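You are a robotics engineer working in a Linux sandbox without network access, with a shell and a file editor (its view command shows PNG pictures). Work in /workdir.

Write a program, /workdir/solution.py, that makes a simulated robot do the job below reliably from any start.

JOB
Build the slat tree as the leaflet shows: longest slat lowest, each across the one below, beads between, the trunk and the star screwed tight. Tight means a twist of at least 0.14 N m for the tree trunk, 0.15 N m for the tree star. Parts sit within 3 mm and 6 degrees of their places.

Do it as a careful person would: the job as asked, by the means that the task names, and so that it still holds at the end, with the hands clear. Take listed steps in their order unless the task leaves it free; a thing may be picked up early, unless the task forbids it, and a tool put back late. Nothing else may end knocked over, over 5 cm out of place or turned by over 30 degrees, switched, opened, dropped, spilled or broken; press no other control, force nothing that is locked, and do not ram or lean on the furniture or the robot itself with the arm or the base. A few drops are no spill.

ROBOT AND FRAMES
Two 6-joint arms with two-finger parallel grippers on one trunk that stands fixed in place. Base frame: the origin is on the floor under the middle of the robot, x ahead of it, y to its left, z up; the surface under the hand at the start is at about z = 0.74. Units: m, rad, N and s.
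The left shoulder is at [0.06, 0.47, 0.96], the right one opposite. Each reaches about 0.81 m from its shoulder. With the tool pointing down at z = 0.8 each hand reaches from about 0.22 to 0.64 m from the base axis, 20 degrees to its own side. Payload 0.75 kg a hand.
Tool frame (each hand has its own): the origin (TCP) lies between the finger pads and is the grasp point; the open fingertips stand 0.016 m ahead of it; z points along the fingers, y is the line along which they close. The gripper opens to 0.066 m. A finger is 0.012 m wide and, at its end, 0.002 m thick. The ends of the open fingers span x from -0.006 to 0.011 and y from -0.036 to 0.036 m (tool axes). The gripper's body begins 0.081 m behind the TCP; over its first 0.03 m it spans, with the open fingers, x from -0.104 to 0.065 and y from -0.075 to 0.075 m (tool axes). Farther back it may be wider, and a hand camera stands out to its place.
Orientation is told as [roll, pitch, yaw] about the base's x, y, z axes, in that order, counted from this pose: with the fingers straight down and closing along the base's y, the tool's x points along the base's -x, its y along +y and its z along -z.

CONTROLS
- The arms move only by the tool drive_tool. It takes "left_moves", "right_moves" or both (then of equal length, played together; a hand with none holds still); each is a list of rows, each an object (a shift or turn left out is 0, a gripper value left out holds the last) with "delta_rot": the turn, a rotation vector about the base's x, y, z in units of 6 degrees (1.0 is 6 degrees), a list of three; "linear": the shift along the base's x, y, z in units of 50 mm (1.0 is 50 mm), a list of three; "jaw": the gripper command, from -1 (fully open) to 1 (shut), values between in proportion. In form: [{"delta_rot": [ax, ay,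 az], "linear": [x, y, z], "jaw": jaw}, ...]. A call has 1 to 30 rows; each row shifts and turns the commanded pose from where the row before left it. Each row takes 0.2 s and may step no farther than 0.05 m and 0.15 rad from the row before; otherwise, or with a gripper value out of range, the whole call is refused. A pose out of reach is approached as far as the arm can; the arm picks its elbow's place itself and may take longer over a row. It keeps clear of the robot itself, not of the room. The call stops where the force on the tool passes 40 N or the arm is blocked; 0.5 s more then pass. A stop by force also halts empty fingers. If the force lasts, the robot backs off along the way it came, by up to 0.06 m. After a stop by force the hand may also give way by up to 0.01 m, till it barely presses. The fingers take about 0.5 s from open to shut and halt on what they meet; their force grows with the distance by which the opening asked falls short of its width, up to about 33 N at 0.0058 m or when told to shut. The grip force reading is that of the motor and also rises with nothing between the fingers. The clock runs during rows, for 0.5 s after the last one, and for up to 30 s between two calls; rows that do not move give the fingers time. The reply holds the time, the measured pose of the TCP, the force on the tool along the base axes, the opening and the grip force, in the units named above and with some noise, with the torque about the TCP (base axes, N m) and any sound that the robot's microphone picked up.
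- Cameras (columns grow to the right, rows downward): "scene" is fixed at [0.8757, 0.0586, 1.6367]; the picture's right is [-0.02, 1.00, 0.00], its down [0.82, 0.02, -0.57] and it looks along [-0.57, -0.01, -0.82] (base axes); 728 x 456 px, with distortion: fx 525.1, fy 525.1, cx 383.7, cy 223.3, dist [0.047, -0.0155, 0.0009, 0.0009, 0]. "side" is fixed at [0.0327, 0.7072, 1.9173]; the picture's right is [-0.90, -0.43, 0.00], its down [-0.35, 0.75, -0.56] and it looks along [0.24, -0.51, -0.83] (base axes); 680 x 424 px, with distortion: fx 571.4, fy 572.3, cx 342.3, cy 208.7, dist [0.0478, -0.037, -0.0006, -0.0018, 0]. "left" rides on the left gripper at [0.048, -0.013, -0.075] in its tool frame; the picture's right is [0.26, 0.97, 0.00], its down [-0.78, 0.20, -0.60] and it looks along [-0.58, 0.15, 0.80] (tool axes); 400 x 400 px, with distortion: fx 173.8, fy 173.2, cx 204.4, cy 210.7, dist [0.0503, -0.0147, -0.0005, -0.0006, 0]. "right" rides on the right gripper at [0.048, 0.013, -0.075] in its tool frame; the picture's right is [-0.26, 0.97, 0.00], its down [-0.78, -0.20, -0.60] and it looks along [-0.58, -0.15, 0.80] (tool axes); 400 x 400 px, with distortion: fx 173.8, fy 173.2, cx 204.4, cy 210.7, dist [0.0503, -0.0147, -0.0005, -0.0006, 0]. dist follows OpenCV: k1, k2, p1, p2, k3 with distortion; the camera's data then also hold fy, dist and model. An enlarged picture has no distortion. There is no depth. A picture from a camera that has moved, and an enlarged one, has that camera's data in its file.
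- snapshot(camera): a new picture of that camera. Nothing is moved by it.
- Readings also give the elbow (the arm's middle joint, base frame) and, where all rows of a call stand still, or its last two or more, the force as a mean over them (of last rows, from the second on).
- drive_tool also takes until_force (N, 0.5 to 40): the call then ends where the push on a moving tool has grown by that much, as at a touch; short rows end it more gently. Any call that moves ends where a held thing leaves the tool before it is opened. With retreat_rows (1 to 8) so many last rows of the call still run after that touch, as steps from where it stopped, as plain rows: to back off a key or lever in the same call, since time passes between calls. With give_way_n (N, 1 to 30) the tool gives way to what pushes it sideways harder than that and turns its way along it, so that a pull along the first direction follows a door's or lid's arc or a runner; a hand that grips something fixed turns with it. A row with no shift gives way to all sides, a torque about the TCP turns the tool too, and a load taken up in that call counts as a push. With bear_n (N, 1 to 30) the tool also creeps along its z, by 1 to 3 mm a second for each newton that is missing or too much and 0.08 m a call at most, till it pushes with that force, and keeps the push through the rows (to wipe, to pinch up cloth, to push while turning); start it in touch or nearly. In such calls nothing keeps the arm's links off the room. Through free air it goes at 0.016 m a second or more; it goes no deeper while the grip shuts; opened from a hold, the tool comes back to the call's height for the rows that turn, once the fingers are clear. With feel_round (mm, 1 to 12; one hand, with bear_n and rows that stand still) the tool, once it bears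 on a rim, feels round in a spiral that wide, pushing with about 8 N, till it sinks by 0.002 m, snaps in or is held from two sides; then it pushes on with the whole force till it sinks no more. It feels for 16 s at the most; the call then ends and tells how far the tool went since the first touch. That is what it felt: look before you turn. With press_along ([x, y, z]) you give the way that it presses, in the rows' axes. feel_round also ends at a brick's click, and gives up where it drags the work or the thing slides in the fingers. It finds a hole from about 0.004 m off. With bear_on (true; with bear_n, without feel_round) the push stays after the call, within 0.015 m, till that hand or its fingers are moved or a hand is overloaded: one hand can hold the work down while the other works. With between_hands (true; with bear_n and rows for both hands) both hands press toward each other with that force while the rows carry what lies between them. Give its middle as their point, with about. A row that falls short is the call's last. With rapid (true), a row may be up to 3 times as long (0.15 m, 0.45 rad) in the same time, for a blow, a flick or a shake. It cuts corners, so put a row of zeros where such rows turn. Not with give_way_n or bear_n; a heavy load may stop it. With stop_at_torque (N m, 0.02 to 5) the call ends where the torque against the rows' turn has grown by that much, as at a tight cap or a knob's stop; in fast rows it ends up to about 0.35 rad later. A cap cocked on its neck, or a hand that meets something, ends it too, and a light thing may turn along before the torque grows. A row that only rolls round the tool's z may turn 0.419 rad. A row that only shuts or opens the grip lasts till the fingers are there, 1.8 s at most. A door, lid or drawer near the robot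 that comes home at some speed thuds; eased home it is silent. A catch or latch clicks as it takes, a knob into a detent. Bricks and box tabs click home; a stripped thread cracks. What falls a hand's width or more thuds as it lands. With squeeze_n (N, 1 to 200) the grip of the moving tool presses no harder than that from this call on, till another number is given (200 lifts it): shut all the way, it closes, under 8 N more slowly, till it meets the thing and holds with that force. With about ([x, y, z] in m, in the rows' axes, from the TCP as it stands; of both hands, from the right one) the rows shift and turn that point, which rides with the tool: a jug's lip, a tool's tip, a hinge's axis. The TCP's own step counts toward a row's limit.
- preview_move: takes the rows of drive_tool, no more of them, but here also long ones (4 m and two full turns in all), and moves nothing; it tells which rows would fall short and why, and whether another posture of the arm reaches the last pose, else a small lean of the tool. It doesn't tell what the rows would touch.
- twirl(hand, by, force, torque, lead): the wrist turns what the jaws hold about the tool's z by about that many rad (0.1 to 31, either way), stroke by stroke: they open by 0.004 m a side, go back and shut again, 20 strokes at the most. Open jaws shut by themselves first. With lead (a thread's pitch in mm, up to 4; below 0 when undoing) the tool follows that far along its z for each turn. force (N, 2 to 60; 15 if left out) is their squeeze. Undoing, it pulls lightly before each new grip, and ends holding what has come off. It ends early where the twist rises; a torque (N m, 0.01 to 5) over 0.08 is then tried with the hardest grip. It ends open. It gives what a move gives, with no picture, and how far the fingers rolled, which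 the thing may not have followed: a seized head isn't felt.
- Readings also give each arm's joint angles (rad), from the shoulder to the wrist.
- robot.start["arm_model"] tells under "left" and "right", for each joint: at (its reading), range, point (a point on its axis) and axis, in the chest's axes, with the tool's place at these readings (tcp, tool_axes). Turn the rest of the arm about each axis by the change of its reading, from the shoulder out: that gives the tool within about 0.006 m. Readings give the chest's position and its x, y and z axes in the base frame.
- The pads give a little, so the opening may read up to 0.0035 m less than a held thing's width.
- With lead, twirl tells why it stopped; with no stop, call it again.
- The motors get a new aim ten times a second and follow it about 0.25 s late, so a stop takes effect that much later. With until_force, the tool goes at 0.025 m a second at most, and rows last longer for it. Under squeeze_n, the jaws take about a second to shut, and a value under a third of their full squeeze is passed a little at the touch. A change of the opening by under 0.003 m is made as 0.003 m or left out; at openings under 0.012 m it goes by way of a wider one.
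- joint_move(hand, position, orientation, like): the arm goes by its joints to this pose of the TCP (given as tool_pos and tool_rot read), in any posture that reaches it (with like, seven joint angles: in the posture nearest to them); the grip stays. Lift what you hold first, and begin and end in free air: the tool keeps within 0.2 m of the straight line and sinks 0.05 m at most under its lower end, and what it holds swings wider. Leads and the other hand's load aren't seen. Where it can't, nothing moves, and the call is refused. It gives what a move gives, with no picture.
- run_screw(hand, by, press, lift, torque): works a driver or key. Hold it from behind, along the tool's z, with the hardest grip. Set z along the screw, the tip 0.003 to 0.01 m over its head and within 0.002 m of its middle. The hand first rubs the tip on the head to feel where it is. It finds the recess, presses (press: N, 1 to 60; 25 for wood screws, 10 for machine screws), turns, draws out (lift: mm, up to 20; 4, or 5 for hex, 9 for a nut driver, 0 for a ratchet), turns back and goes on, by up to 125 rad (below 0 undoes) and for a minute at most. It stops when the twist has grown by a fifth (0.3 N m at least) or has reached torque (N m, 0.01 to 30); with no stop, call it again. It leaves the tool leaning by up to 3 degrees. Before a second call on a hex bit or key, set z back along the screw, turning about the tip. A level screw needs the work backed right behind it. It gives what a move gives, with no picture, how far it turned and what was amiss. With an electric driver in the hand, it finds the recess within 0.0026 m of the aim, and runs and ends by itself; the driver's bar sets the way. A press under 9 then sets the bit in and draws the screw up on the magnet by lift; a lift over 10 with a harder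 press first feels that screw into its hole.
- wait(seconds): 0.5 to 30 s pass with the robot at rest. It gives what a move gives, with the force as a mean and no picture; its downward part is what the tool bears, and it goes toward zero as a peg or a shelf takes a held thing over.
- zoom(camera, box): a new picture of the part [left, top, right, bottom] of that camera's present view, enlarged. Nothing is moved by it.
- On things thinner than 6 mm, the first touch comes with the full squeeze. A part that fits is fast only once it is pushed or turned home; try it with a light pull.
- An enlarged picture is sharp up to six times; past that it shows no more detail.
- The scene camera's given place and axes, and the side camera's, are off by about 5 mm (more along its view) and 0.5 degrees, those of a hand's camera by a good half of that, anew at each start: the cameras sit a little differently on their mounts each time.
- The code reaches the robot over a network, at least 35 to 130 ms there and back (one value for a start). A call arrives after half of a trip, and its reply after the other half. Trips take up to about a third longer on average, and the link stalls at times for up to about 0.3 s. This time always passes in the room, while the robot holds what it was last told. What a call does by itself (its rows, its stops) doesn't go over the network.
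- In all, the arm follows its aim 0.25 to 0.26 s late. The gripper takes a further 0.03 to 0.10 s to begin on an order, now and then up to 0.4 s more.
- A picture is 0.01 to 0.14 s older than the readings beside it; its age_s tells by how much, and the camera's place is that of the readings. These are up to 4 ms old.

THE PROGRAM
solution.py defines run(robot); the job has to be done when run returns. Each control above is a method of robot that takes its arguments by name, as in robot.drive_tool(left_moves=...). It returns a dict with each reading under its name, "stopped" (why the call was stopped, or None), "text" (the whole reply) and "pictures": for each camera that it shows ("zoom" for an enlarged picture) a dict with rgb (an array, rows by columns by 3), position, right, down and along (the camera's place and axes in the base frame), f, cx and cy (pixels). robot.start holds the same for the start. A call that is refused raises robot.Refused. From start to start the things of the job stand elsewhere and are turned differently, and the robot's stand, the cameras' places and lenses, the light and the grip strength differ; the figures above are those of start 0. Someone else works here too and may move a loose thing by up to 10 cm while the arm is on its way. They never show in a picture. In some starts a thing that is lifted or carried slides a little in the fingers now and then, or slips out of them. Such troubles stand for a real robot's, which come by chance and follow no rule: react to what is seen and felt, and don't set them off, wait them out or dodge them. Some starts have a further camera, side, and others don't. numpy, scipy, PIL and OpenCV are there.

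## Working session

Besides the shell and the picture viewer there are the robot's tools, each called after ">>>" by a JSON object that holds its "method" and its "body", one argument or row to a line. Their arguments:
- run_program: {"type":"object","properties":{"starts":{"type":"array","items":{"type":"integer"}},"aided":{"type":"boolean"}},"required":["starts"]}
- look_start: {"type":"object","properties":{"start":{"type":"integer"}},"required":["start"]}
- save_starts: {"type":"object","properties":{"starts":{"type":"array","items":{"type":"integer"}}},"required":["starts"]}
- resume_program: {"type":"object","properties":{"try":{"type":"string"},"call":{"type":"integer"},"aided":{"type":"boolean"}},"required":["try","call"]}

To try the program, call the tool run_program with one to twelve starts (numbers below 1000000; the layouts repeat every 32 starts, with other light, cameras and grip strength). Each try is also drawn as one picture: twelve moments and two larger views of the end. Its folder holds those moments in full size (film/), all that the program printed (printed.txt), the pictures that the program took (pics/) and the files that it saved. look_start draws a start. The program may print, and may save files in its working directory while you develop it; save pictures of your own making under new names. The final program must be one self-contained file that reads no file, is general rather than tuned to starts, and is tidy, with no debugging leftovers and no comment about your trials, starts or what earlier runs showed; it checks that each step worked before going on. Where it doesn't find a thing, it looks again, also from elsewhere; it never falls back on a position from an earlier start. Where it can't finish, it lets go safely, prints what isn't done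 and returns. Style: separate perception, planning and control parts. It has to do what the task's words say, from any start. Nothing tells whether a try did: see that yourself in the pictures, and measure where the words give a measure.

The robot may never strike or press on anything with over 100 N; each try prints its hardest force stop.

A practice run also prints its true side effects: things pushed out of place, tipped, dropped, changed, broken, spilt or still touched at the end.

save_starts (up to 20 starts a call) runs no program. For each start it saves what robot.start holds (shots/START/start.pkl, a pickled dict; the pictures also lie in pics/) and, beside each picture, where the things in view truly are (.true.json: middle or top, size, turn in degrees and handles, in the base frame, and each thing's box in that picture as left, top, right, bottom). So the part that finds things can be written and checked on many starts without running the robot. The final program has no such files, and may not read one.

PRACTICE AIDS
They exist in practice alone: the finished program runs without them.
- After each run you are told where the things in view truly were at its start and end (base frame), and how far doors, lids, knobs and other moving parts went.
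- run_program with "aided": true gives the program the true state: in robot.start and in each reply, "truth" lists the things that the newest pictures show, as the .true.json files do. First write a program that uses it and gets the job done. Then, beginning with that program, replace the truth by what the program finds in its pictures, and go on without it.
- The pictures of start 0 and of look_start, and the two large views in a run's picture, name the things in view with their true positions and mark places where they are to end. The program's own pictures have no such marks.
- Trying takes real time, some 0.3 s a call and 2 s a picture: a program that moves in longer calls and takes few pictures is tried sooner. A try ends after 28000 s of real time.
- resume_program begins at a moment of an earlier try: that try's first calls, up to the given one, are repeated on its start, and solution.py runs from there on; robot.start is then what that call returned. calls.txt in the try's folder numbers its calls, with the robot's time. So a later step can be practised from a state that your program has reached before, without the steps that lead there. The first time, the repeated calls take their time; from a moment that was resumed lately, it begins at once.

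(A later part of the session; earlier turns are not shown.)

```bash
cd /workdir; ls; wc -l src/*; cat dev/opt.py; ls runs | tail -20; df -h . | tail -1
```

```text
dev
pics
runs
shots
solution.py
src
start0
   149 src/10_geometry.py
   159 src/20_shapes.py
   297 src/30_estimate.py
   289 src/32_filter.py
    65 src/34_hand.py
   280 src/36_scene.py
   152 src/40_space.py
   320 src/42_plan.py
   157 src/50_control.py
   231 src/54_skills.py
   380 src/60_job.py
  2479 total
021_start33
021_start37
021_start47
021_start48
021_start55
021_start59
021_start61
022_start32
022_start33
022_start35
022_start36
022_start37
022_start38
022_start39
022_start40
022_start41
022_start42
022_start43
022_start44
023_start19
/dev/vda        252G  3.9G   78G   5% /
```

```bash
cd /workdir; cat src/10_geometry* src/20_shapes* src/30_estimate*
```

```text
"""Builds the slat tree: trunk on the base, six crossed slats with beads between, star on top.

Parts of this file:
  geometry    rigid motions and the arms' kinematics
  shapes      models of the kit's parts and of the hands
  perception  one filter that fits those models to pictures; it also calibrates arms and cameras
  planning    clearances, grasps, places and paths
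  control     moving and gripping with a soft, sticky arm
  job         the leaflet's steps, each with its check
"""
from collections import Counter
from functools import partial

import cv2
import numpy as np
from scipy.sparse.csgraph import dijkstra
from scipy.spatial import ConvexHull
from scipy.spatial.distance import cdist
from scipy.spatial.transform import Rotation

# ======================================================================================
# Geometry
# ======================================================================================

MM = 0.001
DEG = np.pi / 180
UP = np.array([0.0, 0.0, 1.0])
POINTING_DOWN = np.diag([-1.0, 1.0, -1.0])


def norm(v):
    return float(np.linalg.norm(v))


def unit(v):
    return np.asarray(v, float) / max(norm(v), 1e-12)


def wrap(angle, period=2 * np.pi):
    return (angle + period / 2) % period - period / 2


def turn(vector):
    return Rotation.from_rotvec(vector).as_matrix()


def turn_vector(matrix):
    return Rotation.from_matrix(matrix).as_rotvec()


def turn_x(a):
    return np.array([[1, 0, 0], [0, np.cos(a), -np.sin(a)], [0, np.sin(a), np.cos(a)]])


def turn_y(a):
    return np.array([[np.cos(a), 0, np.sin(a)], [0, 1, 0], [-np.sin(a), 0, np.cos(a)]])


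def turn_z(a):
    return np.array([[np.cos(a), -np.sin(a), 0], [np.sin(a), np.cos(a), 0], [0, 0, 1]])


def frame(place=(0, 0, 0), axes=None):
    pose = np.eye(4)
    pose[:3, 3] = place
    if axes is not None:
        pose[:3, :3] = axes
    return pose


def inverse(pose):
    return frame(-pose[:3, :3].T @ pose[:3, 3], pose[:3, :3].T)


def carry(pose, points):
    return np.asarray(points, float) @ pose[:3, :3].T + pose[:3, 3]


def shifted(pose, shift):
    return frame(pose[:3, 3] + shift, pose[:3, :3])


def heading(pose):
    """Direction of the pose's x axis seen from above."""
    return float(np.arctan2(pose[1, 0], pose[0, 0]))


def slant(pose):
    """Angle between the pose's z axis and the vertical."""
    return float(np.arccos(min(1.0, abs(pose[2, 2]))))


def adjoint(pose):
    """Takes a twist (shift, turn) in the pose's own axes to one about the base's origin."""
    axes = pose[:3, :3]
    return np.block([[axes, np.cross(pose[:3, 3], axes.T).T], [np.zeros((3, 3)), axes]])


def tool_axes(yaw, lean):
    """Tool axes whose fingers point down and, by the lean, forward along the yaw."""
    return turn_z(yaw) @ turn_y(-lean) @ POINTING_DOWN


class Chain:
    """One arm as azimuth, shoulder, elbow, forearm roll, wrist pitch and wrist roll."""

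    TO_TOOL = np.array([[0.0, 0, 1], [0, 1, 0], [-1, 0, 0]])

    def __init__(self, model, chest):
        points = carry(chest, model['point'])
        self.shoulder = points[1]
        self.upper = norm(points[3] - points[1])
        self.fore = norm(points[5] - points[3])
        self.hand = norm(carry(chest, model['tcp']) - points[5])

    def links(self, q):
        """Places of the elbow and the wrist, the six joint axes and the tool's pose."""
        a = turn_z(q[0]) @ turn_y(q[1])
        b = a @ turn_y(q[2])
        c = b @ turn_x(q[3]) @ turn_y(q[4])
        elbow = self.shoulder + self.upper * a[:, 0]
        wrist = elbow + self.fore * b[:, 0]
        axes = np.array([UP, a[:, 1], a[:, 1], b[:, 0], c[:, 1], c[:, 0]])
        return elbow, wrist, axes, frame(wrist + self.hand * c[:, 0], c @ turn_x(q[5]) @ self.TO_TOOL)

    def pose(self, q):
        return self.links(q)[3]

    def twists(self, q):
        elbow, wrist, axes, _ = self.links(q)
        points = np.array([self.shoulder, self.shoulder, elbow, wrist, wrist, wrist])
        return np.vstack([np.cross(points, axes).T, axes.T])

    def wrist(self, pose):
        return pose[:3, 3] - self.hand * pose[:3, 2]

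    def stretch(self, pose):
        return norm(self.wrist(pose) - self.shoulder)

    def joints(self, pose):
        d = self.wrist(pose) - self.shoulder
        span, a, b = norm(d), self.upper, self.fore
        azimuth = np.arctan2(d[1], d[0])
        rise = np.arctan2(d[2], np.hypot(d[0], d[1])) + np.arccos(min(1, (a * a + span ** 2 - b * b) / (2 * a * span)))
        bend = np.pi - np.arccos(max(-1, (a * a + b * b - span ** 2) / (2 * a * b)))
        m = (turn_z(azimuth) @ turn_y(bend - rise)).T @ pose[:3, :3] @ self.TO_TOOL.T
        return np.array([azimuth, -rise, bend, np.arctan2(m[1, 0], -m[2, 0]),
                         np.arccos(np.clip(m[0, 0], -1, 1)), np.arctan2(m[0, 1], m[0, 2])])


# ======================================================================================
# Shapes. A part's origin is the middle of its underside, with z along its hole.
# ======================================================================================

TABLE_Z = 0.74
BASE_RADIUS, BASE_HEIGHT, STUD_TOP = 47 * MM, 24.3 * MM, 36.4 * MM
COLLAR_RADIUS, COLLAR_HEIGHT, ROD_RADIUS, TRUNK_HEIGHT = 13 * MM, 34 * MM, 3 * MM, 186 * MM
SLAT_LENGTHS = [190 * MM, 165 * MM, 140 * MM, 115 * MM, 90 * MM, 65 * MM]
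SLAT_WIDTH, SLAT_HEIGHT, HOLE_RADIUS = 23.6 * MM, 10.8 * MM, 3.5 * MM
BEAD_RADIUS, BEAD_HEIGHT = 10.3 * MM, 14.8 * MM
STAR_HEIGHT, STAR_RADIUS, STAR_THICKNESS = 67 * MM, 28 * MM, 11.3 * MM
TRUNK_SEAT, STAR_SEAT = 5 * MM, 8 * MM      # floors of the holder's two pockets
POCKET_OFFSET = 40 * MM
FINGERTIP = 16 * MM                         # ahead of the TCP
PAD = 10 * MM                               # the middle of the pinch, ahead of the TCP
FULL_GAP = 66 * MM


class Solid:
    """A convex piece of a thing. Its outline is looked for in pictures unless paint is None."""

    def __init__(self, points, paint, coarse=None, waist=(0, -np.inf, np.inf)):
        """The waist is an axis and two bounds on it, beyond which lie the ends of a long thing."""
        self.points, self.paint, self.waist = np.asarray(points, float), paint, waist
        self.coarse = self.points if coarse is None else coarse
        self.planes = np.unique(ConvexHull(self.coarse).equations.round(6), axis=0)
        self.middle = (self.coarse.min(0) + self.coarse.max(0)) / 2
        self.radius = np.linalg.norm(self.coarse - self.middle, axis=1).max()
        self.girth = np.ptp(self.coarse, axis=0).min()

    def stretches(self, points, eye, pixel):
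        """Masks that split outline points, each with whether it is a landmark."""
        axis, low, high = self.waist
        below, above = points[:, axis] < low, points[:, axis] > high
        return [(~below & ~above, False), (below, True), (above, True)]


class Rim:
    """A circular edge within a thing's outline, seen only from the side that it faces."""

    def __init__(self, radius, z, paint, facing=1):
        self.points, self.paint, self.facing = rings([(radius, z)], 48), paint, facing
        self.middle, self.radius, self.girth = np.array([0, 0, z]), radius, 2 * radius

    def faces(self, eye, pixel):
        return self.facing * (eye - self.middle)[2] > 0.4 * norm(eye - self.middle) and self.radius > 5 * pixel

    def stretches(self, points, eye, pixel):
        return [(np.full(len(points), self.faces(eye, pixel)), False)]


class Mouth(Rim):
    """One end of a hole: dark within (paint 'hole'), or bounding the paint where one sees right through."""

    def __init__(self, z, other_z, paint):
        super().__init__(HOLE_RADIUS, z, paint, np.sign(z - other_z))
        self.other_z = other_z

    def stretches(self, points, eye, pixel):
        share = (self.other_z - eye[2]) / (self.middle[2] - eye[2] + 1e-9)
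        room = self.radius - np.linalg.norm(eye[:2] + share * (points - eye)[:, :2], axis=1)
        return [((room < 0) & self.faces(eye, pixel) if self.paint == 'hole' else room > max(4 * pixel, 0.3 * MM), True)]


def rings(profile, count):
    a = np.arange(count) * 2 * np.pi / count
    return np.concatenate([np.c_[r * np.cos(a), r * np.sin(a), np.full(count, z)] for r, z in profile])


def lathe(profile_mm, paint, waist_mm=(-np.inf, np.inf)):
    profile = np.array(profile_mm) * MM
    return Solid(rings(profile, 48), paint, rings(profile, 12), (2, *np.multiply(waist_mm, MM)))


def box(low_mm, high_mm, paint=None):
    ends = np.array([low_mm, high_mm]) * MM
    return Solid([[x, y, z] for x in ends[:, 0] for y in ends[:, 1] for z in ends[:, 2]], paint)


def hole(height, paint):
    ends = 0.7 * MM, height - 0.7 * MM
    return [Mouth(z, other_z, look) for z, other_z in (ends, ends[::-1]) for look in ('hole', paint)]


def slat_shape(length):
    layers = []
    for z, inset in ((0, 0.6 * MM), (0.6 * MM, 0), (SLAT_HEIGHT - 0.6 * MM, 0), (SLAT_HEIGHT, 0.6 * MM)):
        end, side = length / 2 - 0.3 * MM - 1.41 * inset, SLAT_WIDTH / 2 - inset
        neck = end - 0.92 * side
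        layers.append([(x, y, z) for x, y in ((end, 0), (neck, side), (-neck, side), (-end, 0), (-neck, -side), (neck, -side))])
    return [Solid(np.concatenate(layers), 'green', waist=(0, 10 * MM - length / 2, length / 2 - 10 * MM))] + hole(SLAT_HEIGHT, 'green')


def bead_shape():
    return [lathe([(8.6, 0), (10, 2.2), (10.3, 4.2), (10.3, 10.6), (10, 12.6), (8.6, 14.8)], 'red')] + hole(BEAD_HEIGHT, 'red')


def base_shape():
    return [lathe([(47, 0), (45, 22), (43.1, 24.3)], 'stone'), Rim(43.1 * MM, BASE_HEIGHT, 'stone'),
            lathe([(3.85, 24.3), (3.85, 35.4), (2.85, 36.4)], 'yellow')]


def trunk_shape():
    return [lathe([(12, 0), (12.9, 1), (12.9, 33), (12, 34)], 'brown', (35, np.inf)),
            lathe([(2.8, 34), (2.8, 185), (1.9, 186)], 'yellow', (0, 184.5))]


def star_shape():
    middle = np.array([0, STAR_HEIGHT - STAR_RADIUS])
    pieces = [lathe([(11, 0), (11, 11), (8.5, 18), (5, 25)], 'yellow')]
    for k in range(5):
        corners = [middle + r * np.array([np.sin(a), np.cos(a)]) for r, a in
                   ((0, 0), (0.48 * STAR_RADIUS, (72 * k - 36) * DEG), (STAR_RADIUS, 72 * k * DEG),
                    (0.48 * STAR_RADIUS, (72 * k + 36) * DEG))]
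        pieces.append(Solid([[x, s * STAR_THICKNESS / 2, z] for x, z in corners for s in (-1, 1)], 'yellow'))
    return pieces


def holder_shape():
    return [box((-74.9, -30, 0), (74.9, 30, 15.3), 'wood')]


def finger_shape(side):
    """A finger in tool axes, with its pad on the plane y = 0, from sections (half width, y, y, z)."""
    sections = [(7, 0, 2, 16), (12, 0, 9, -10), (19, 5, 17, -38), (29, 7, 27, -52), (27, 7, 27, -81)]
    corners = MM * np.array([[(s * x, side * y, z) for s in (-1, 1) for y in (inner, outer)] for x, inner, outer, z in sections])
    return [Solid(corners[:3].reshape(-1, 3), None), Solid(corners[2:].reshape(-1, 3), None)]


DECK = box((-300, -700, 778), (181, 700, 841))    # the robot's own platform, in the base frame

# Balls (x, y, z, radius) in tool axes: the finger rail, the wrist, the bracket and the camera.
PALM_BALLS = MM * np.array(
    [(x, y, -96, 17) for x in (-15, 15) for y in (-60, -36, -12, 12, 36, 60)]
    + [(0, 0, z, 32) for z in (-125, -150, -175, -200)]
    + [(-45, 0, -125, 20), (-80, -10, -110, 25), (-80, 10, -110, 25), (53, -13, -80, 13), (53, 13, -80, 13)], float)

# Balls that fill a finger, from its tip on, with its pad on the plane y = 0.
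FINGER_BALLS = MM * np.array([(side * x, y, z, radius) for x, y, z, radius in (
    (4, 1, 13, 3), (5, 2, 5, 4), (7, 4, -7, 5), (9, 7, -21, 7), (11, 11, -37, 9), (17, 17, -55, 13), (17, 17, -72, 13))
    for side in (-1, 1)], float)


def balls_of(kind, length):
    """Balls that roughly fill a part, the one at its middle first."""
    if kind == 'slat':
        ends = length / 2 / MM - 11
        return MM * np.array([(x, 0, 5, 12) for x in np.r_[0, np.linspace(-ends, ends, 8)]])
    if kind == 'holder':
        return MM * np.array([(x, 0, 0, 33) for x in (0, -55, -28, 28, 55)], float)
    if kind == 'base':
        return np.c_[np.vstack([(0, 0, 12 * MM), rings([(33 * MM, 12 * MM)], 10)]), np.full(11, 16 * MM)]
    return MM * np.array({'bead': [(0, 0, 7, 11)], 'star': [(0, 0, 39, 28), (0, 0, 7, 12)],
                          'trunk': [(0, 0, z, 15 if z < 34 else 7) for z in (90, 10, 24, 45, 60, 75, 105, 120, 150, 180)]}[kind], float)


def carry_balls(pose, balls):
    return np.c_[carry(pose, balls[:, :3]), balls[:, 3]]

# ======================================================================================
# Perception, 1: frames whose poses are estimated, and pictures
# ======================================================================================


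class Node:
    """A rigid frame. Its error is a twist in its own axes, held in the filter's columns."""

    def __init__(self, columns, local, parent=None):
        self.columns, self.local, self.parent = columns, local, parent

    def pose(self):
        return self.local if self.parent is None else self.parent.pose() @ self.local

    def place(self):
        return self.pose()[:3, 3].copy()

    def twists(self, size):
        """How the frame moves with each of the filter's errors."""
        result = np.zeros((6, size)) if self.parent is None else self.parent.twists(size)
        if self.columns is not None:
            result[:, self.columns] = adjoint(self.pose())
        return result

    def pivot(self):
        """The frame, in its own axes, in which it is apt to shift and turn."""
        return np.eye(4)

    def value(self):
        return self.local

    def assign(self, value, error):
        self.local = value @ frame(error[:3], turn(error[3:]))


class ArmNode(Node):
    """The tool's true pose: the joints as read, plus their offsets and their sag under gravity."""

    SPREAD = np.r_[np.array([1.5, 2, 2.5, 3, 3, 4]) * DEG, np.array([1, 1, 0.5]) * DEG, [1 * MM] * 3]

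    def __init__(self, columns, chain):
        super().__init__(columns, np.zeros(len(self.SPREAD)))
        self.chain, self.read, self.cache = chain, None, (None, None)

    @staticmethod
    def influence(q):
        result = np.hstack([np.eye(6), np.zeros((6, 3))])
        forearm = np.cos(q[1] + q[2])
        tool = forearm * np.cos(q[4]) - np.sin(q[1] + q[2]) * np.sin(q[4]) * np.cos(q[3])
        result[1, 6] = 0.7 * np.cos(q[1]) + 0.5 * forearm + 0.1 * tool - 0.8
        result[2, 7] = forearm + 0.2 * tool - 0.9
        result[4, 8] = tool
        return result

    def true_pose(self, q):
        return shifted(self.chain.pose(q + self.influence(q) @ self.local[:9]), self.local[9:])

    def joints_for(self, pose):
        """The readings at which the tool truly has this pose."""
        q = self.chain.joints(shifted(pose, -self.local[9:]))
        return q - self.influence(q - self.local[:6]) @ self.local[:9]

    def pose(self):
        key = self.read.tobytes() + self.local.tobytes()
        if key != self.cache[0]:
            self.cache = key, self.true_pose(self.read)
        return self.cache[1]

    def twists(self, size):
        result, influence = np.zeros((6, size)), self.influence(self.read)
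        joints = self.chain.twists(self.read + influence @ self.local[:9])
        result[:, self.columns] = np.hstack([joints @ influence, np.eye(6)[:, :3]])
        return result

    def assign(self, value, error):
        self.local = value + error


class Thing(Node):
    def __init__(self, kind, shape, columns, local, parent=None, length=0.0):
        super().__init__(columns, local, parent)
        self.kind, self.shape, self.length = kind, shape, length
        self.solids = [piece for piece in shape if isinstance(piece, Solid)]
        self.credit, self.witnesses = 1, set()      # how often, and by which cameras, it was confirmed

    def mounted(self):
        return isinstance(self.parent, Thing)

    def held(self):
        return self.parent is not None and not self.mounted()

    def root(self):
        return self.parent.root() if self.mounted() else self

    def lying(self):
        return slant(self.pose()) > 45 * DEG

    def pivot(self):
        if self.held():
            return inverse(self.local) @ frame((0, 0, PAD))
        return frame(axes=self.local[:3, :3].T)

    def balls(self):
        return carry_balls(self.pose(), balls_of(self.kind, self.length))

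    def above(self, height):
        """The point on its axis at a height over its underside."""
        return carry(self.pose(), (0, 0, height))


def sample(image, pixels):
    """Bilinear samples of an image at an array of (column, row)."""
    flat = np.ascontiguousarray(pixels, np.float32).reshape(-1, 2)
    rows = -(-max(len(flat), 1) // 1000)
    padded = np.zeros((rows * 1000, 2), np.float32)
    padded[:len(flat)] = flat
    values = cv2.remap(image, padded.reshape(rows, 1000, 2), None, cv2.INTER_LINEAR, borderMode=cv2.BORDER_REPLICATE)
    return values.reshape((-1,) + image.shape[2:])[:len(flat)].reshape(pixels.shape[:-1] + image.shape[2:])


def given_pose(picture):
    left, _, right = np.linalg.svd(np.array([picture['right'], picture['down'], picture['along']], float).T)
    return frame(picture['position'], left @ right)


def white_of(rgb):
    """A camera's colour cast, from the bright and nearly grey pixels."""
    pixels = rgb[::2, ::2].reshape(-1, 3).astype(float)
    grey = pixels[(pixels.max(1) > 110) & (pixels.max(1) < 250) & (pixels.min(1) > 0.75 * pixels.max(1))]
    if len(grey) < 300:
        return np.array([1.05, 1.0, 0.92])
    white = np.median(grey, axis=0)
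    return white / white[1]


class Lens:
    def __init__(self, picture):
        self.focal = np.array([picture['f'], picture.get('fy') or picture['f']], float)
        self.centre = np.array([picture['cx'], picture['cy']], float)
        self.distortion = picture.get('dist')
        self.size = np.array(picture['rgb'].shape[1::-1])

    def pixels(self, points):
        """Pixels of points that are given in the camera's axes."""
        depth = np.maximum(points[..., 2], 1e-3)
        x, y = points[..., 0] / depth, points[..., 1] / depth
        if self.distortion is not None:
            k1, k2, p1, p2, k3 = self.distortion
            r2 = np.minimum(x * x + y * y, 3.0)
            gain = 1 + k1 * r2 + k2 * r2 ** 2 + k3 * r2 ** 3
            x, y = x * gain + 2 * p1 * x * y + p2 * (r2 + 2 * x * x), y * gain + p1 * (r2 + 2 * y * y) + 2 * p2 * x * y
        return np.clip(np.stack([x, y], -1) * self.focal + self.centre, -2e4, 2e4)

    def rays(self, pixels):
        pixels = np.asarray(pixels, float)
        rays = np.concatenate([(pixels - self.centre) / self.focal, np.ones(pixels.shape[:-1] + (1,))], -1)
        for _ in range(5):
            rays[..., :2] += (pixels - self.pixels(rays)) / self.focal
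        return rays

    def shows(self, pixels, border=0):
        return ((pixels >= border) & (pixels <= self.size - 1 - border)).all(-1)


class Camera(Node):
    def __init__(self, name, columns, local, parent, picture):
        super().__init__(columns, local, parent)
        self.name, self.given, self.lens, self.white = name, local, Lens(picture), white_of(picture['rgb'])


class View:
    """A picture, with maps that are about 1 where it has a paint's colour and 0 where it is grey."""

    TINTS = ('green', 'red', 'yellow', 'wood')

    def __init__(self, camera, picture):
        self.camera, self.lens = camera, Lens(picture)
        self.rgb = (picture['rgb'] / camera.white).astype(np.float32)
        clipped = np.clip((picture['rgb'].min(-1, keepdims=True) - 225.0) / 25, 0, 1).astype(np.float32)
        self.rgb += clipped * (self.rgb[..., 1:2] - self.rgb)
        self.smooth = cv2.GaussianBlur(self.rgb, (0, 0), 0.7)
        red, green, blue = np.moveaxis(np.log(self.smooth + 6), -1, 0)
        a, b = red - green, green - blue
        yellow = np.minimum(np.minimum((b - a) / 0.33, b / 0.6), (a + 0.08) / 0.2)
        self.maps = {'green': np.minimum(-a / 0.28, (b + 0.08) / 0.3), 'red': (a - np.abs(b)) / 0.6, 'yellow': yellow,
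                     'wood': np.minimum(np.minimum(a / 0.22, b / 0.27), np.minimum(1.5 - 5 * (b - a), 1.0 - 10 * (a - b))),
                     'stone': np.minimum(1.3 - 6 * np.hypot(a, b), (green - 3.3) / 0.8)}
        self.maps['brown'] = np.minimum(np.minimum(a / 0.35, b / 0.25), 2 - 3.5 * (a - b))
        self.maps = {paint: np.clip(values, 0, 1) for paint, values in self.maps.items()}

    def pixels(self, points):
        return self.lens.pixels(carry(inverse(self.camera.pose()), points))

    def slopes(self, points):
        """Pixels per metre, as an array of points by 2 by 3."""
        steps = self.pixels(points[:, None] + 1e-5 * np.vstack([np.eye(3), np.zeros(3)]))
        return ((steps[:, :3] - steps[:, 3:]) / 1e-5).transpose(0, 2, 1)

    def on_level(self, pixels, z):
        """Where the rays through pixels meet a height; far away for those that never do."""
        pose = self.camera.pose()
        rays = self.lens.rays(pixels) @ pose[:3, :3].T
        return pose[:3, 3] + rays * ((z - pose[2, 3]) / np.minimum(rays[..., 2], -1e-3))[..., None]

    def paint(self, name, pixels):
        return sample(self.maps[name], pixels)

    def find_edges(self, paint, pixels, normals, reach):
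        """For outline points: how far along its normal the picture has each edge, and whether it has one."""
        steps = np.arange(-np.ceil(reach.max()) - 3, np.ceil(reach.max()) + 3.1, 0.5)
        lines = pixels[:, None] + normals[:, None] * steps[None, :, None]
        rows, inner = np.arange(len(pixels)), np.arange(6, len(steps) - 7)
        nearness = np.where(np.abs(steps[inner]) <= reach[:, None], np.exp(-(steps[inner] / reach[:, None]) ** 2), 0)
        if paint in self.TINTS:
            painted = self.paint(paint, lines)
            painted = painted > np.clip(0.55 * painted.max(1, keepdims=True), 0.22, 0.5)      # glare pales a paint
            score = nearness * (painted[:, inner] & ~painted[:, inner + 1] & ~painted[:, inner + 4])
            best = inner[score.argmax(1)]
            colours = sample(self.rgb, lines[rows[:, None], best[:, None] + np.arange(-6, 7)])
            # Only the hue that the ground lacks is measured, so shadows beside the edge have no say.
            ground = colours[:, 10:].mean(1) + 1
            hue = colours[:, :4].mean(1) + 1
            hue -= ground * ((hue * ground).sum(1) / (ground ** 2).sum(1))[:, None]
            tint = np.einsum('nsc,nc->ns', colours, hue / (np.linalg.norm(hue, axis=1)[:, None] + 1e-6))
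            peak = tint[:, :7].argmax(1)
            inside, outside = tint[rows, peak], tint[:, 10:].mean(1)
            cover = np.clip((tint - outside[:, None]) / np.maximum(inside - outside, 1)[:, None], 0, 1)
            cover[np.arange(13) < peak[:, None]] = 1
            offset = steps[best - 6] + 0.5 * (cover.sum(1) - 0.5)
            found = (score.max(1) > 0) & (inside - outside > 4)
        else:
            colours = sample(self.smooth, lines)
            change = colours[:, 2:] - colours[:, :-2]
            level = colours[:, 1:-1].mean(-1) + 25
            strength = (change.mean(-1) if paint == 'hole' else np.linalg.norm(change, axis=-1) / 1.7) / level
            here, before, after = strength[:, inner - 1], strength[:, inner - 2], strength[:, inner]
            good = (here >= before) & (here > after) & (here > (0.012 if paint == 'stone' else 0.03))
            if paint in self.maps:
                good &= self.paint(paint, lines[:, inner - 4]) > 0.5
            score = nearness * good * np.sqrt(np.maximum(here, 0))
            k = score.argmax(1)
            here, before, after = here[rows, k], before[rows, k], after[rows, k]
            offset = steps[inner[k]] + 0.25 * (after - before) / np.maximum(2 * here - before - after, 1e-9)
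            found = score.max(1) > 0
        return offset, found & self.lens.shows(pixels + normals * offset[:, None], 3)


def outline(view, thing, piece):
    """Points on a piece's outline (in the thing's axes) and their normals in the picture, away from the paint."""
    nothing = np.zeros((0, 3)), np.zeros((0, 2))
    to_camera = inverse(view.camera.pose()) @ thing.pose()
    points, seen = piece.points, carry(to_camera, piece.points)
    if seen[:, 2].max() < 0.02 or (isinstance(piece, Rim) and piece.radius * view.lens.focal[0] < 3 * seen[0, 2]):
        return nothing
    if seen[:, 2].min() < 0.015:
        front = seen[:, 2] >= 0.015
        a, b = np.meshgrid(np.flatnonzero(front), np.flatnonzero(~front))
        share = ((seen[a, 2] - 0.015) / (seen[a, 2] - seen[b, 2]))[..., None]
        points = np.vstack([points[front], (points[a] * (1 - share) + points[b] * share).reshape(-1, 3)])
        seen = carry(to_camera, points)
    flat = seen[:, :2] / seen[:, 2:] * view.lens.focal + view.lens.centre
    if (flat.max(0) < 0).any() or (flat.min(0) > view.lens.size).any():
        return nothing
    a = cv2.convexHull(flat.astype(np.float32), returnPoints=False)[:, 0]
    b = np.roll(a, -1)
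    sides = flat[b] - flat[a]
    lengths = np.linalg.norm(sides, axis=1) + 1e-9
    ends = np.r_[0, np.cumsum(lengths)]
    along = np.arange(1.0, ends[-1], max(2.0, ends[-1] / 3000))
    k = np.searchsorted(ends, along) - 1
    share = (along - ends[k]) / lengths[k]
    share = (share * seen[a[k], 2] / (share * seen[a[k], 2] + (1 - share) * seen[b[k], 2]))[:, None]
    samples = points[a[k]] * (1 - share) + points[b[k]] * share
    normals = np.c_[sides[k, 1], -sides[k, 0]] / lengths[k, None]
    normals *= np.sign(((flat[a[k]] - flat[a].mean(0)) * normals).sum(1))[:, None]
    keep = view.lens.shows(view.lens.pixels(carry(to_camera, samples)), 4)
    return samples[keep], normals[keep] * (-1 if isinstance(piece, Mouth) and piece.paint != 'hole' else 1)


def ray_spans(eye, points, pose, solid, margin):
    """Where the rays from the eye (0) through the points (1) enter and leave a slightly grown solid."""
    back = inverse(pose)
    start = carry(back, eye)
    rates = (carry(back, points) - start) @ solid.planes[:, :3].T
    room = margin - (solid.planes[:, :3] @ start + solid.planes[:, 3])
    crossing = room / np.where(np.abs(rates) < 1e-12, 1e-12, rates)
    return np.where(rates < 0, crossing, -np.inf).max(1), np.where(rates >= 0, crossing, np.inf).min(1)


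def ray_gaps(eye, points, middles):
    """For each ray and each of some places: how near it passes, and where along it."""
    rays, towards = points - eye, middles - eye
    along = np.maximum(rays @ towards.T / (rays ** 2).sum(1)[:, None], 0)
    squares = (towards ** 2).sum(1) - along ** 2 * (rays ** 2).sum(1)[:, None]
    return np.sqrt(np.maximum(squares, 0)), along
```

```bash
cd /workdir; cat src/32_filter* src/34_hand*
```

```text
# ======================================================================================
# Perception, 2: the filter
# ======================================================================================


def spread(flat=0.0, yaw=0.0, rise=0.0, tilt=0.0):
    """Standard deviations of a twist; flat and rise in mm, yaw and tilt in degrees."""
    return np.array([flat * MM, flat * MM, rise * MM, tilt * DEG, tilt * DEG, yaw * DEG])


class Trace:
    """A visible stretch of one piece's outline in one view, and where the picture has it."""

    def __init__(self, thing, piece, points, normals, landmark):
        every = max(1, len(points) // (30 if landmark else 70))
        self.thing, self.piece, self.points, self.normals, self.landmark = thing, piece, points[::every], normals[::every], landmark
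        self.targets = self.found = self.reach = None

    def linearise(self, view, camera_twists):
        """Pixels of the points, and how they move along their normals with the filter's errors."""
        points = carry(self.thing.pose(), self.points)
        slopes = np.einsum('ni,nij->nj', self.normals, view.slopes(points))
        twists = self.thing.twists(camera_twists.shape[1]) - camera_twists
        return view.pixels(points), np.c_[slopes, np.cross(points, slopes)], twists

    def scale(self, view):
        """Pixels per metre."""
        return view.lens.focal[0] / norm(carry(self.thing.pose(), self.points.mean(0)) - view.camera.place())

    def noise(self, view):
        """An edge's error in pixels: the picture's own, and the model's tenth of a millimetre."""
        faint = 1.0 if self.piece.paint in ('green', 'red', 'yellow') else 2.0
        return faint * np.hypot(0.35, 0.1 * MM * self.scale(view))

    def misses(self, view):
        return ((view.pixels(carry(self.thing.pose(), self.points)) - self.targets) * self.normals).sum(1)


class Sighting:
    """How much of a thing's outline a view should show, and which share of that it does.

    Straight edges fit wherever a long thing is along its length, so there a landmark has to fit too: an end or the hole.
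    """

    def __init__(self, view, thing, traces):
        slides = not thing.mounted() if thing.kind == 'slat' else thing.kind == 'trunk' and thing.held()
        self.points, self.ends, self.merit, matched, landmarks = 0, 0, 0, 0, []
        for trace in traces:
            good = trace.found & (np.abs(trace.misses(view)) < 1.2 + 1.2 * trace.noise(view))
            self.merit += 2 * good.sum() - len(good)
            if trace.landmark and len(good) >= 6 and (slides or (thing.kind == 'bead' and not thing.mounted())):
                landmarks.append(good.mean() > 0.35)
            if not isinstance(trace.piece, Mouth):
                too_thin = trace.piece.girth < min(8 * MM, 4.5 / trace.scale(view))      # so its colour may not show
                self.points += good.sum() + (~good).sum() * (0.25 if too_thin else 1)
                self.ends += trace.landmark and good.mean() >= 0.5
                matched += good.sum()
        self.share = min(matched / max(self.points, 1), 0.5 if landmarks and not any(landmarks) else 1)
        self.missing = self.points >= 8 and self.share < 0.6
        self.seen = self.points >= 8 and not self.missing and (any(landmarks) or not slides)
        self.amiss = self.missing or not all(landmarks)


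def verdict(sightings):
    """1 where a view bears out a group of things on the whole, -1 where it doesn't, 0 where it can't tell."""
    return int(np.sign(sum(sighting.points * (int(sighting.seen) - int(sighting.missing)) for sighting in sightings)))


class Filter:
    """An iterated Kalman filter over the poses of all frames, measured by outline edges."""

    def __init__(self):
        self.nodes, self.things, self.hands = [], [], []
        self.covariance = np.zeros((0, 0))
        self.random = np.random.default_rng(0)

    def allot(self, deviations):
        size = len(self.covariance)
        self.covariance = np.pad(self.covariance, (0, len(deviations)))
        columns = np.arange(size, size + len(deviations))
        self.covariance[columns, columns] = np.square(deviations)
        return columns

    def enter(self, node):
        self.nodes.append(node)
        if isinstance(node, Thing):
            self.things.append(node)
        return node

    def forget(self, thing):
        self.nodes.remove(thing)
        self.things.remove(thing)
        first, count = thing.columns[0], len(thing.columns)
        self.covariance = np.delete(np.delete(self.covariance, thing.columns, 0), thing.columns, 1)
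        for node in self.nodes:
            if node.columns[0] > first:
                node.columns = node.columns - count

    def family(self, thing):
        """A thing and all that rides on it."""
        return [thing] + [member for child in self.things if child.parent is thing for member in self.family(child)]

    def loosen(self, node, deviations):
        twists = adjoint(node.pivot()) * deviations
        self.covariance[np.ix_(node.columns, node.columns)] += twists @ twists.T

    def state(self):
        return [node.value() for node in self.nodes], self.covariance.copy()

    def restore(self, state):
        values, self.covariance = state
        self.apply(values, np.zeros(len(self.covariance)))

    def reset(self, node, local, parent, deviations):
        """Puts a frame somewhere anew, with no memory of what was known about it."""
        node.local, node.parent = local, parent
        self.covariance[node.columns] = 0
        self.covariance[:, node.columns] = 0
        self.loosen(node, deviations)

    def sight(self, thing, camera):
        """Takes a thing's place as read off a picture, so that it shares that camera's errors."""
        size, pose = len(self.covariance), thing.pose()
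        ray, twists = pose[:3, 3] - camera.place(), camera.twists(size)
        moves = twists[:3] + np.cross(twists[3:].T, pose[:3, 3]).T
        moves -= np.outer(ray / ray[2], moves[2])
        change = np.eye(size)
        change[thing.columns] = np.vstack([pose[:3, :3].T @ moves, np.outer(pose[2, :3], twists[5])])
        self.covariance = change @ self.covariance @ change.T

    def doubt(self, node, other, point):
        """The level direction in which the place of one frame against another is least certain."""
        size = len(self.covariance)
        twists = node.twists(size) - other.twists(size)
        moves = (twists[:3] + np.cross(twists[3:].T, point).T)[:2]
        return np.r_[np.linalg.eigh(moves @ self.covariance @ moves.T)[1][:, 1], 0]

    def apply(self, values, error):
        for node, value in zip(self.nodes, values):
            node.assign(value, error[node.columns])

    def hidden(self, view, points, paints, owners):
        """Which points lie behind something, or before their own colour. Owners are (thing, piece) and rows."""
        eye, result = view.camera.place(), np.zeros(len(points), bool)
        for thing in self.things + [finger for hand in self.hands for finger in hand.fingers]:
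            pose, margin = thing.pose(), (1.5 if thing.kind == 'finger' else 0.7) * MM
            gaps = ray_gaps(eye, points, carry(pose, [solid.middle for solid in thing.solids]))[0]
            for solid, gap in zip(thing.solids, gaps.T):
                near = (gap < solid.radius + 2 * margin) & ~result
                for owner, piece, rows in owners:
                    if owner is thing and (piece is solid or not isinstance(piece, Solid)):
                        near[rows] = False
                rows = np.flatnonzero(near)
                if len(rows):
                    enters, leaves = ray_spans(eye, points[rows], pose, solid, margin)
                    behind = (paints[rows] == solid.paint) & (solid.paint != 'stone')
                    result[rows[(enters < leaves) & (leaves > 0) & ((enters < 1) | behind)]] = True
        enters, leaves = ray_spans(eye, points, np.eye(4), DECK, 2 * MM)
        return result | ((enters < leaves) & (leaves > 0) & (enters < 1)) | self.behind_arms(view.camera, points)

    def behind_arms(self, camera, points):
        result = np.zeros(len(points), bool)
        for hand in self.hands:
            if camera.parent is not hand.tool:
                balls = hand.body_balls(hand.arm.read)
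                gaps, along = ray_gaps(camera.place(), points, balls[:, :3])
                result |= ((gaps < balls[:, 3]) & (along < 1)).any(1)
        return result

    def traces(self, view, things):
        """The stretches of the things' outlines that a view should show."""
        traces = []
        for thing in things:
            eye = carry(inverse(thing.pose()), view.camera.place())
            for piece in thing.shape:
                points, normals = outline(view, thing, piece) if piece.paint else ([], [])
                if len(points):
                    stretches = piece.stretches(points, eye, norm(eye - piece.middle) / view.lens.focal[0])
                    traces += [Trace(thing, piece, points[mask], normals[mask], landmark) for mask, landmark in stretches if mask.any()]
        if not traces:
            return []
        ends = np.cumsum([len(trace.points) for trace in traces])
        owners = [(trace.thing, trace.piece, slice(end - len(trace.points), end)) for trace, end in zip(traces, ends)]
        points = np.concatenate([carry(trace.thing.pose(), trace.points) for trace in traces])
        paints = np.concatenate([np.full(len(trace.points), trace.piece.paint) for trace in traces])
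        keep = ~self.hidden(view, points, paints, owners)
        for trace, (_, _, rows) in zip(traces, owners):
            trace.points, trace.normals = trace.points[keep[rows]], trace.normals[keep[rows]]
        return [trace for trace in traces if len(trace.points) >= 3]

    def search(self, view, things):
        """The error, among many likely ones, that lays the outlines best on the picture's colours."""
        size = len(self.covariance)
        traces = [trace for trace in self.traces(view, things) if trace.piece.paint in View.TINTS]
        if not traces:
            return np.zeros(size)
        camera_twists, probes = view.camera.twists(size), []
        for trace in traces:
            every = max(1, len(trace.points) // 14)
            points = carry(trace.thing.pose(), trace.points[::every])
            slopes = view.slopes(points)
            moves = np.concatenate([slopes, np.cross(points[:, None], slopes)], -1)
            pixels = view.pixels(points)
            probes.append((trace, pixels, trace.normals[::every], moves, trace.thing.twists(size) - camera_twists))
        values, vectors = np.linalg.eigh(self.covariance)
        root = vectors * np.sqrt(np.maximum(values, 0))
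        modes = np.concatenate([(moves @ (twists @ root)).reshape(-1, size) for *_, moves, twists in probes])
        _, sizes, directions = np.linalg.svd(modes, full_matrices=False)
        sizes = sizes / np.sqrt(len(modes) / 2)
        count = min(int((sizes > 1.0).sum()), 8)
        if count == 0 or sizes[0] < 2:
            return np.zeros(size)
        basis, best, width = root @ directions[:count].T, np.zeros(count), 1.3
        for _ in range(4):
            blur = float(np.clip(0.2 * width * sizes[0], 1.0, 12.0))
            maps = {paint: cv2.GaussianBlur(view.maps[paint], (0, 0), blur) for paint in {t.piece.paint for t in traces}}
            tries = best + width * self.random.standard_normal((900, count))
            tries[0], tries[1] = best, 0
            score = -0.1 * (tries ** 2).sum(1)
            for trace, pixels, normals, moves, twists in probes:
                moved = pixels + np.einsum('nij,sj->sni', moves @ (twists @ basis), tries)
                image = maps[trace.piece.paint]
                contrast = sample(image, moved - blur * normals) - sample(image, moved + 1.5 * blur * normals)
                score += contrast.sum(1)
            best, width = tries[score.argmax()], 0.45 * width
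        return basis @ best

    def fit(self, view, things, start):
        """Moves the estimate to the picture's edges. Gives the new covariance and the sightings."""
        size, values = len(self.covariance), [node.value() for node in self.nodes]
        error, covariance = start, self.covariance
        for step in range(6):
            self.apply(values, error)
            traces, camera_twists = self.traces(view, things), view.camera.twists(size)
            for trace in traces:
                pixels, rows, twists = trace.linearise(view, camera_twists)
                deviation = np.sqrt(np.maximum(((rows @ (twists @ covariance @ twists.T)) * rows).sum(1), 0))
                trace.reach = np.clip(2.5 * deviation + max(2.0, 5 - step), 0, 10 + view.lens.focal[0] / 40)
                offset, trace.found = view.find_edges(trace.piece.paint, pixels, trace.normals, trace.reach)
                trace.targets = pixels + trace.normals * offset[:, None]
            for _ in range(2):
                information, pull = self.normal_equations(view, traces, max(0.0, 1 - step / 4))
                covariance = np.linalg.solve(np.eye(size) + self.covariance @ information, self.covariance)
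                error = covariance @ (information @ error - pull)
                self.apply(values, error)
        sightings = {thing: Sighting(view, thing, [trace for trace in traces if trace.thing is thing]) for thing in things}
        return (covariance + covariance.T) / 2, sightings

    def normal_equations(self, view, traces, caution):
        size = len(self.covariance)
        information, pull, camera_twists = np.zeros((size, size)), np.zeros(size), view.camera.twists(size)
        for trace in traces:
            if trace.found.sum() < 3:
                continue
            pixels, rows, twists = trace.linearise(view, camera_twists)
            misses = ((pixels - trace.targets) * trace.normals).sum(1)
            noise = trace.noise(view)
            scale = 1.5 * noise + caution * 0.5 * trace.reach
            weights = trace.found / (1 + (misses / scale) ** 2) ** 2 / (noise + caution * 0.25 * trace.reach) ** 2
            weights *= min(0.5, 20 / len(weights))
            # An outline may also look evenly too thick or too thin; that is estimated and dropped.
            total, leverage = weights.sum() + 1 / noise ** 2, weights @ rows
            information += twists.T @ (rows.T @ (rows * weights[:, None]) - np.outer(leverage, leverage) / total) @ twists
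            pull += twists.T @ (rows.T @ (weights * misses) - leverage * (weights @ misses) / total)
        return information, pull

    def trial(self, view, thing):
        """How well a thing could be fitted to a view, and its pose then. Changes nothing."""
        state = self.state()
        sighting, local = self.fit(view, [thing], np.zeros(len(self.covariance)))[1][thing], thing.local
        self.restore(state)
        return sighting, local

    def update(self, view, things):
        """Takes in a view. Things that it doesn't show where they should be have no say."""
        state, sightings, things = self.state(), {}, list(things)
        while things:
            covariance, found = self.fit(view, things, self.search(view, things))
            sightings.update(found)
            doubtful = [thing for thing in things if found[thing].points and found[thing].share < 0.6]
            if not doubtful:
                self.covariance = covariance
                break
            self.restore(state)
            worst = min(found[thing].share for thing in doubtful)
            things = [thing for thing in things if thing not in doubtful or found[thing].share > max(0.4, worst)]
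        return sightings


class HandModel:
    """What is known of one hand: the arm's errors, the tool, its camera and its fingers."""

    PLAY = spread(0.5, 0.15, 0.5, 0.15)     # what the arm's model leaves unexplained

    def __init__(self, world, name, start):
        chest = frame(start['chest position'], np.array(start['chest axes'], float).T)
        model = start['arm_model'][name]
        self.world, self.name, self.gap = world, name, FULL_GAP
        self.side = 1 if name == 'left' else -1
        self.chain = Chain(model, chest)
        self.arm = world.enter(ArmNode(world.allot(ArmNode.SPREAD), self.chain))
        self.tool = world.enter(Node(world.allot(self.PLAY), np.eye(4), self.arm))
        self.fingers = [Thing('finger', finger_shape(side), None, np.eye(4), self.tool) for side in (-1, 1)]
        self.reading = None
        self.take_reply(start)
        picture = start['pictures'][name]
        mount = inverse(self.reading) @ given_pose(picture)
        self.camera = world.enter(Camera(name, world.allot(spread(2.5, 0.4, 3.5, 0.4)), mount, self.tool, picture))

    def take_reply(self, reply):
        axes = Rotation.from_euler('xyz', reply[self.name + '_tool_rot']).as_matrix() @ POINTING_DOWN
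        self.take_reading(frame(reply[self.name + '_tool_pos'], axes))
        self.gap = reply[self.name + '_finger_gap']
        for side, finger in zip((-1, 1), self.fingers):
            finger.local = frame((0, side * self.gap / 2, 0))

    def take_reading(self, reading):
        """The farther the tool has gone, the less is left of what was learnt about its play."""
        if self.reading is not None:
            step = inverse(self.reading) @ reading
            way = max(0.0, norm(step[:3, 3]) + 0.15 * norm(turn_vector(step[:3, :3])) - 0.7 * MM)
            kept, columns = np.exp(-way / 0.12), self.tool.columns
            play = self.tool.local
            self.tool.local = frame(kept * play[:3, 3], turn(kept * turn_vector(play[:3, :3])))
            self.world.covariance[columns] *= kept
            self.world.covariance[:, columns] *= kept
            self.world.loosen(self.tool, self.PLAY * np.sqrt(1 - kept ** 2))
        self.reading, self.arm.read = reading, self.chain.joints(reading)

    def body_balls(self, q):
        """Balls (x, y, z, radius) that fill the arm and the hand without its fingers."""
        elbow, wrist, _, _ = self.chain.links(q)
        share = np.linspace(0, 1, 7)[:, None]
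        links = np.vstack([self.chain.shoulder + share * (elbow - self.chain.shoulder), elbow + share * (wrist - elbow)])
        return np.vstack([np.c_[links, np.full(len(links), 45 * MM)], carry_balls(self.arm.true_pose(q), PALM_BALLS)])

    def pose(self):
        return self.tool.pose()

    def joints_for(self, pose):
        return self.arm.joints_for(pose @ inverse(self.tool.local))

    def azimuth(self, point):
        return float(np.arctan2(point[1] - self.chain.shoulder[1], point[0] - self.chain.shoulder[0]))

    def distance(self, point):
        return norm((point - self.chain.shoulder)[:2])

    def load(self):
        return next((thing for thing in self.world.things if thing.parent is self.tool), None)

    def other(self):
        return next(hand for hand in self.world.hands if hand is not self)
```

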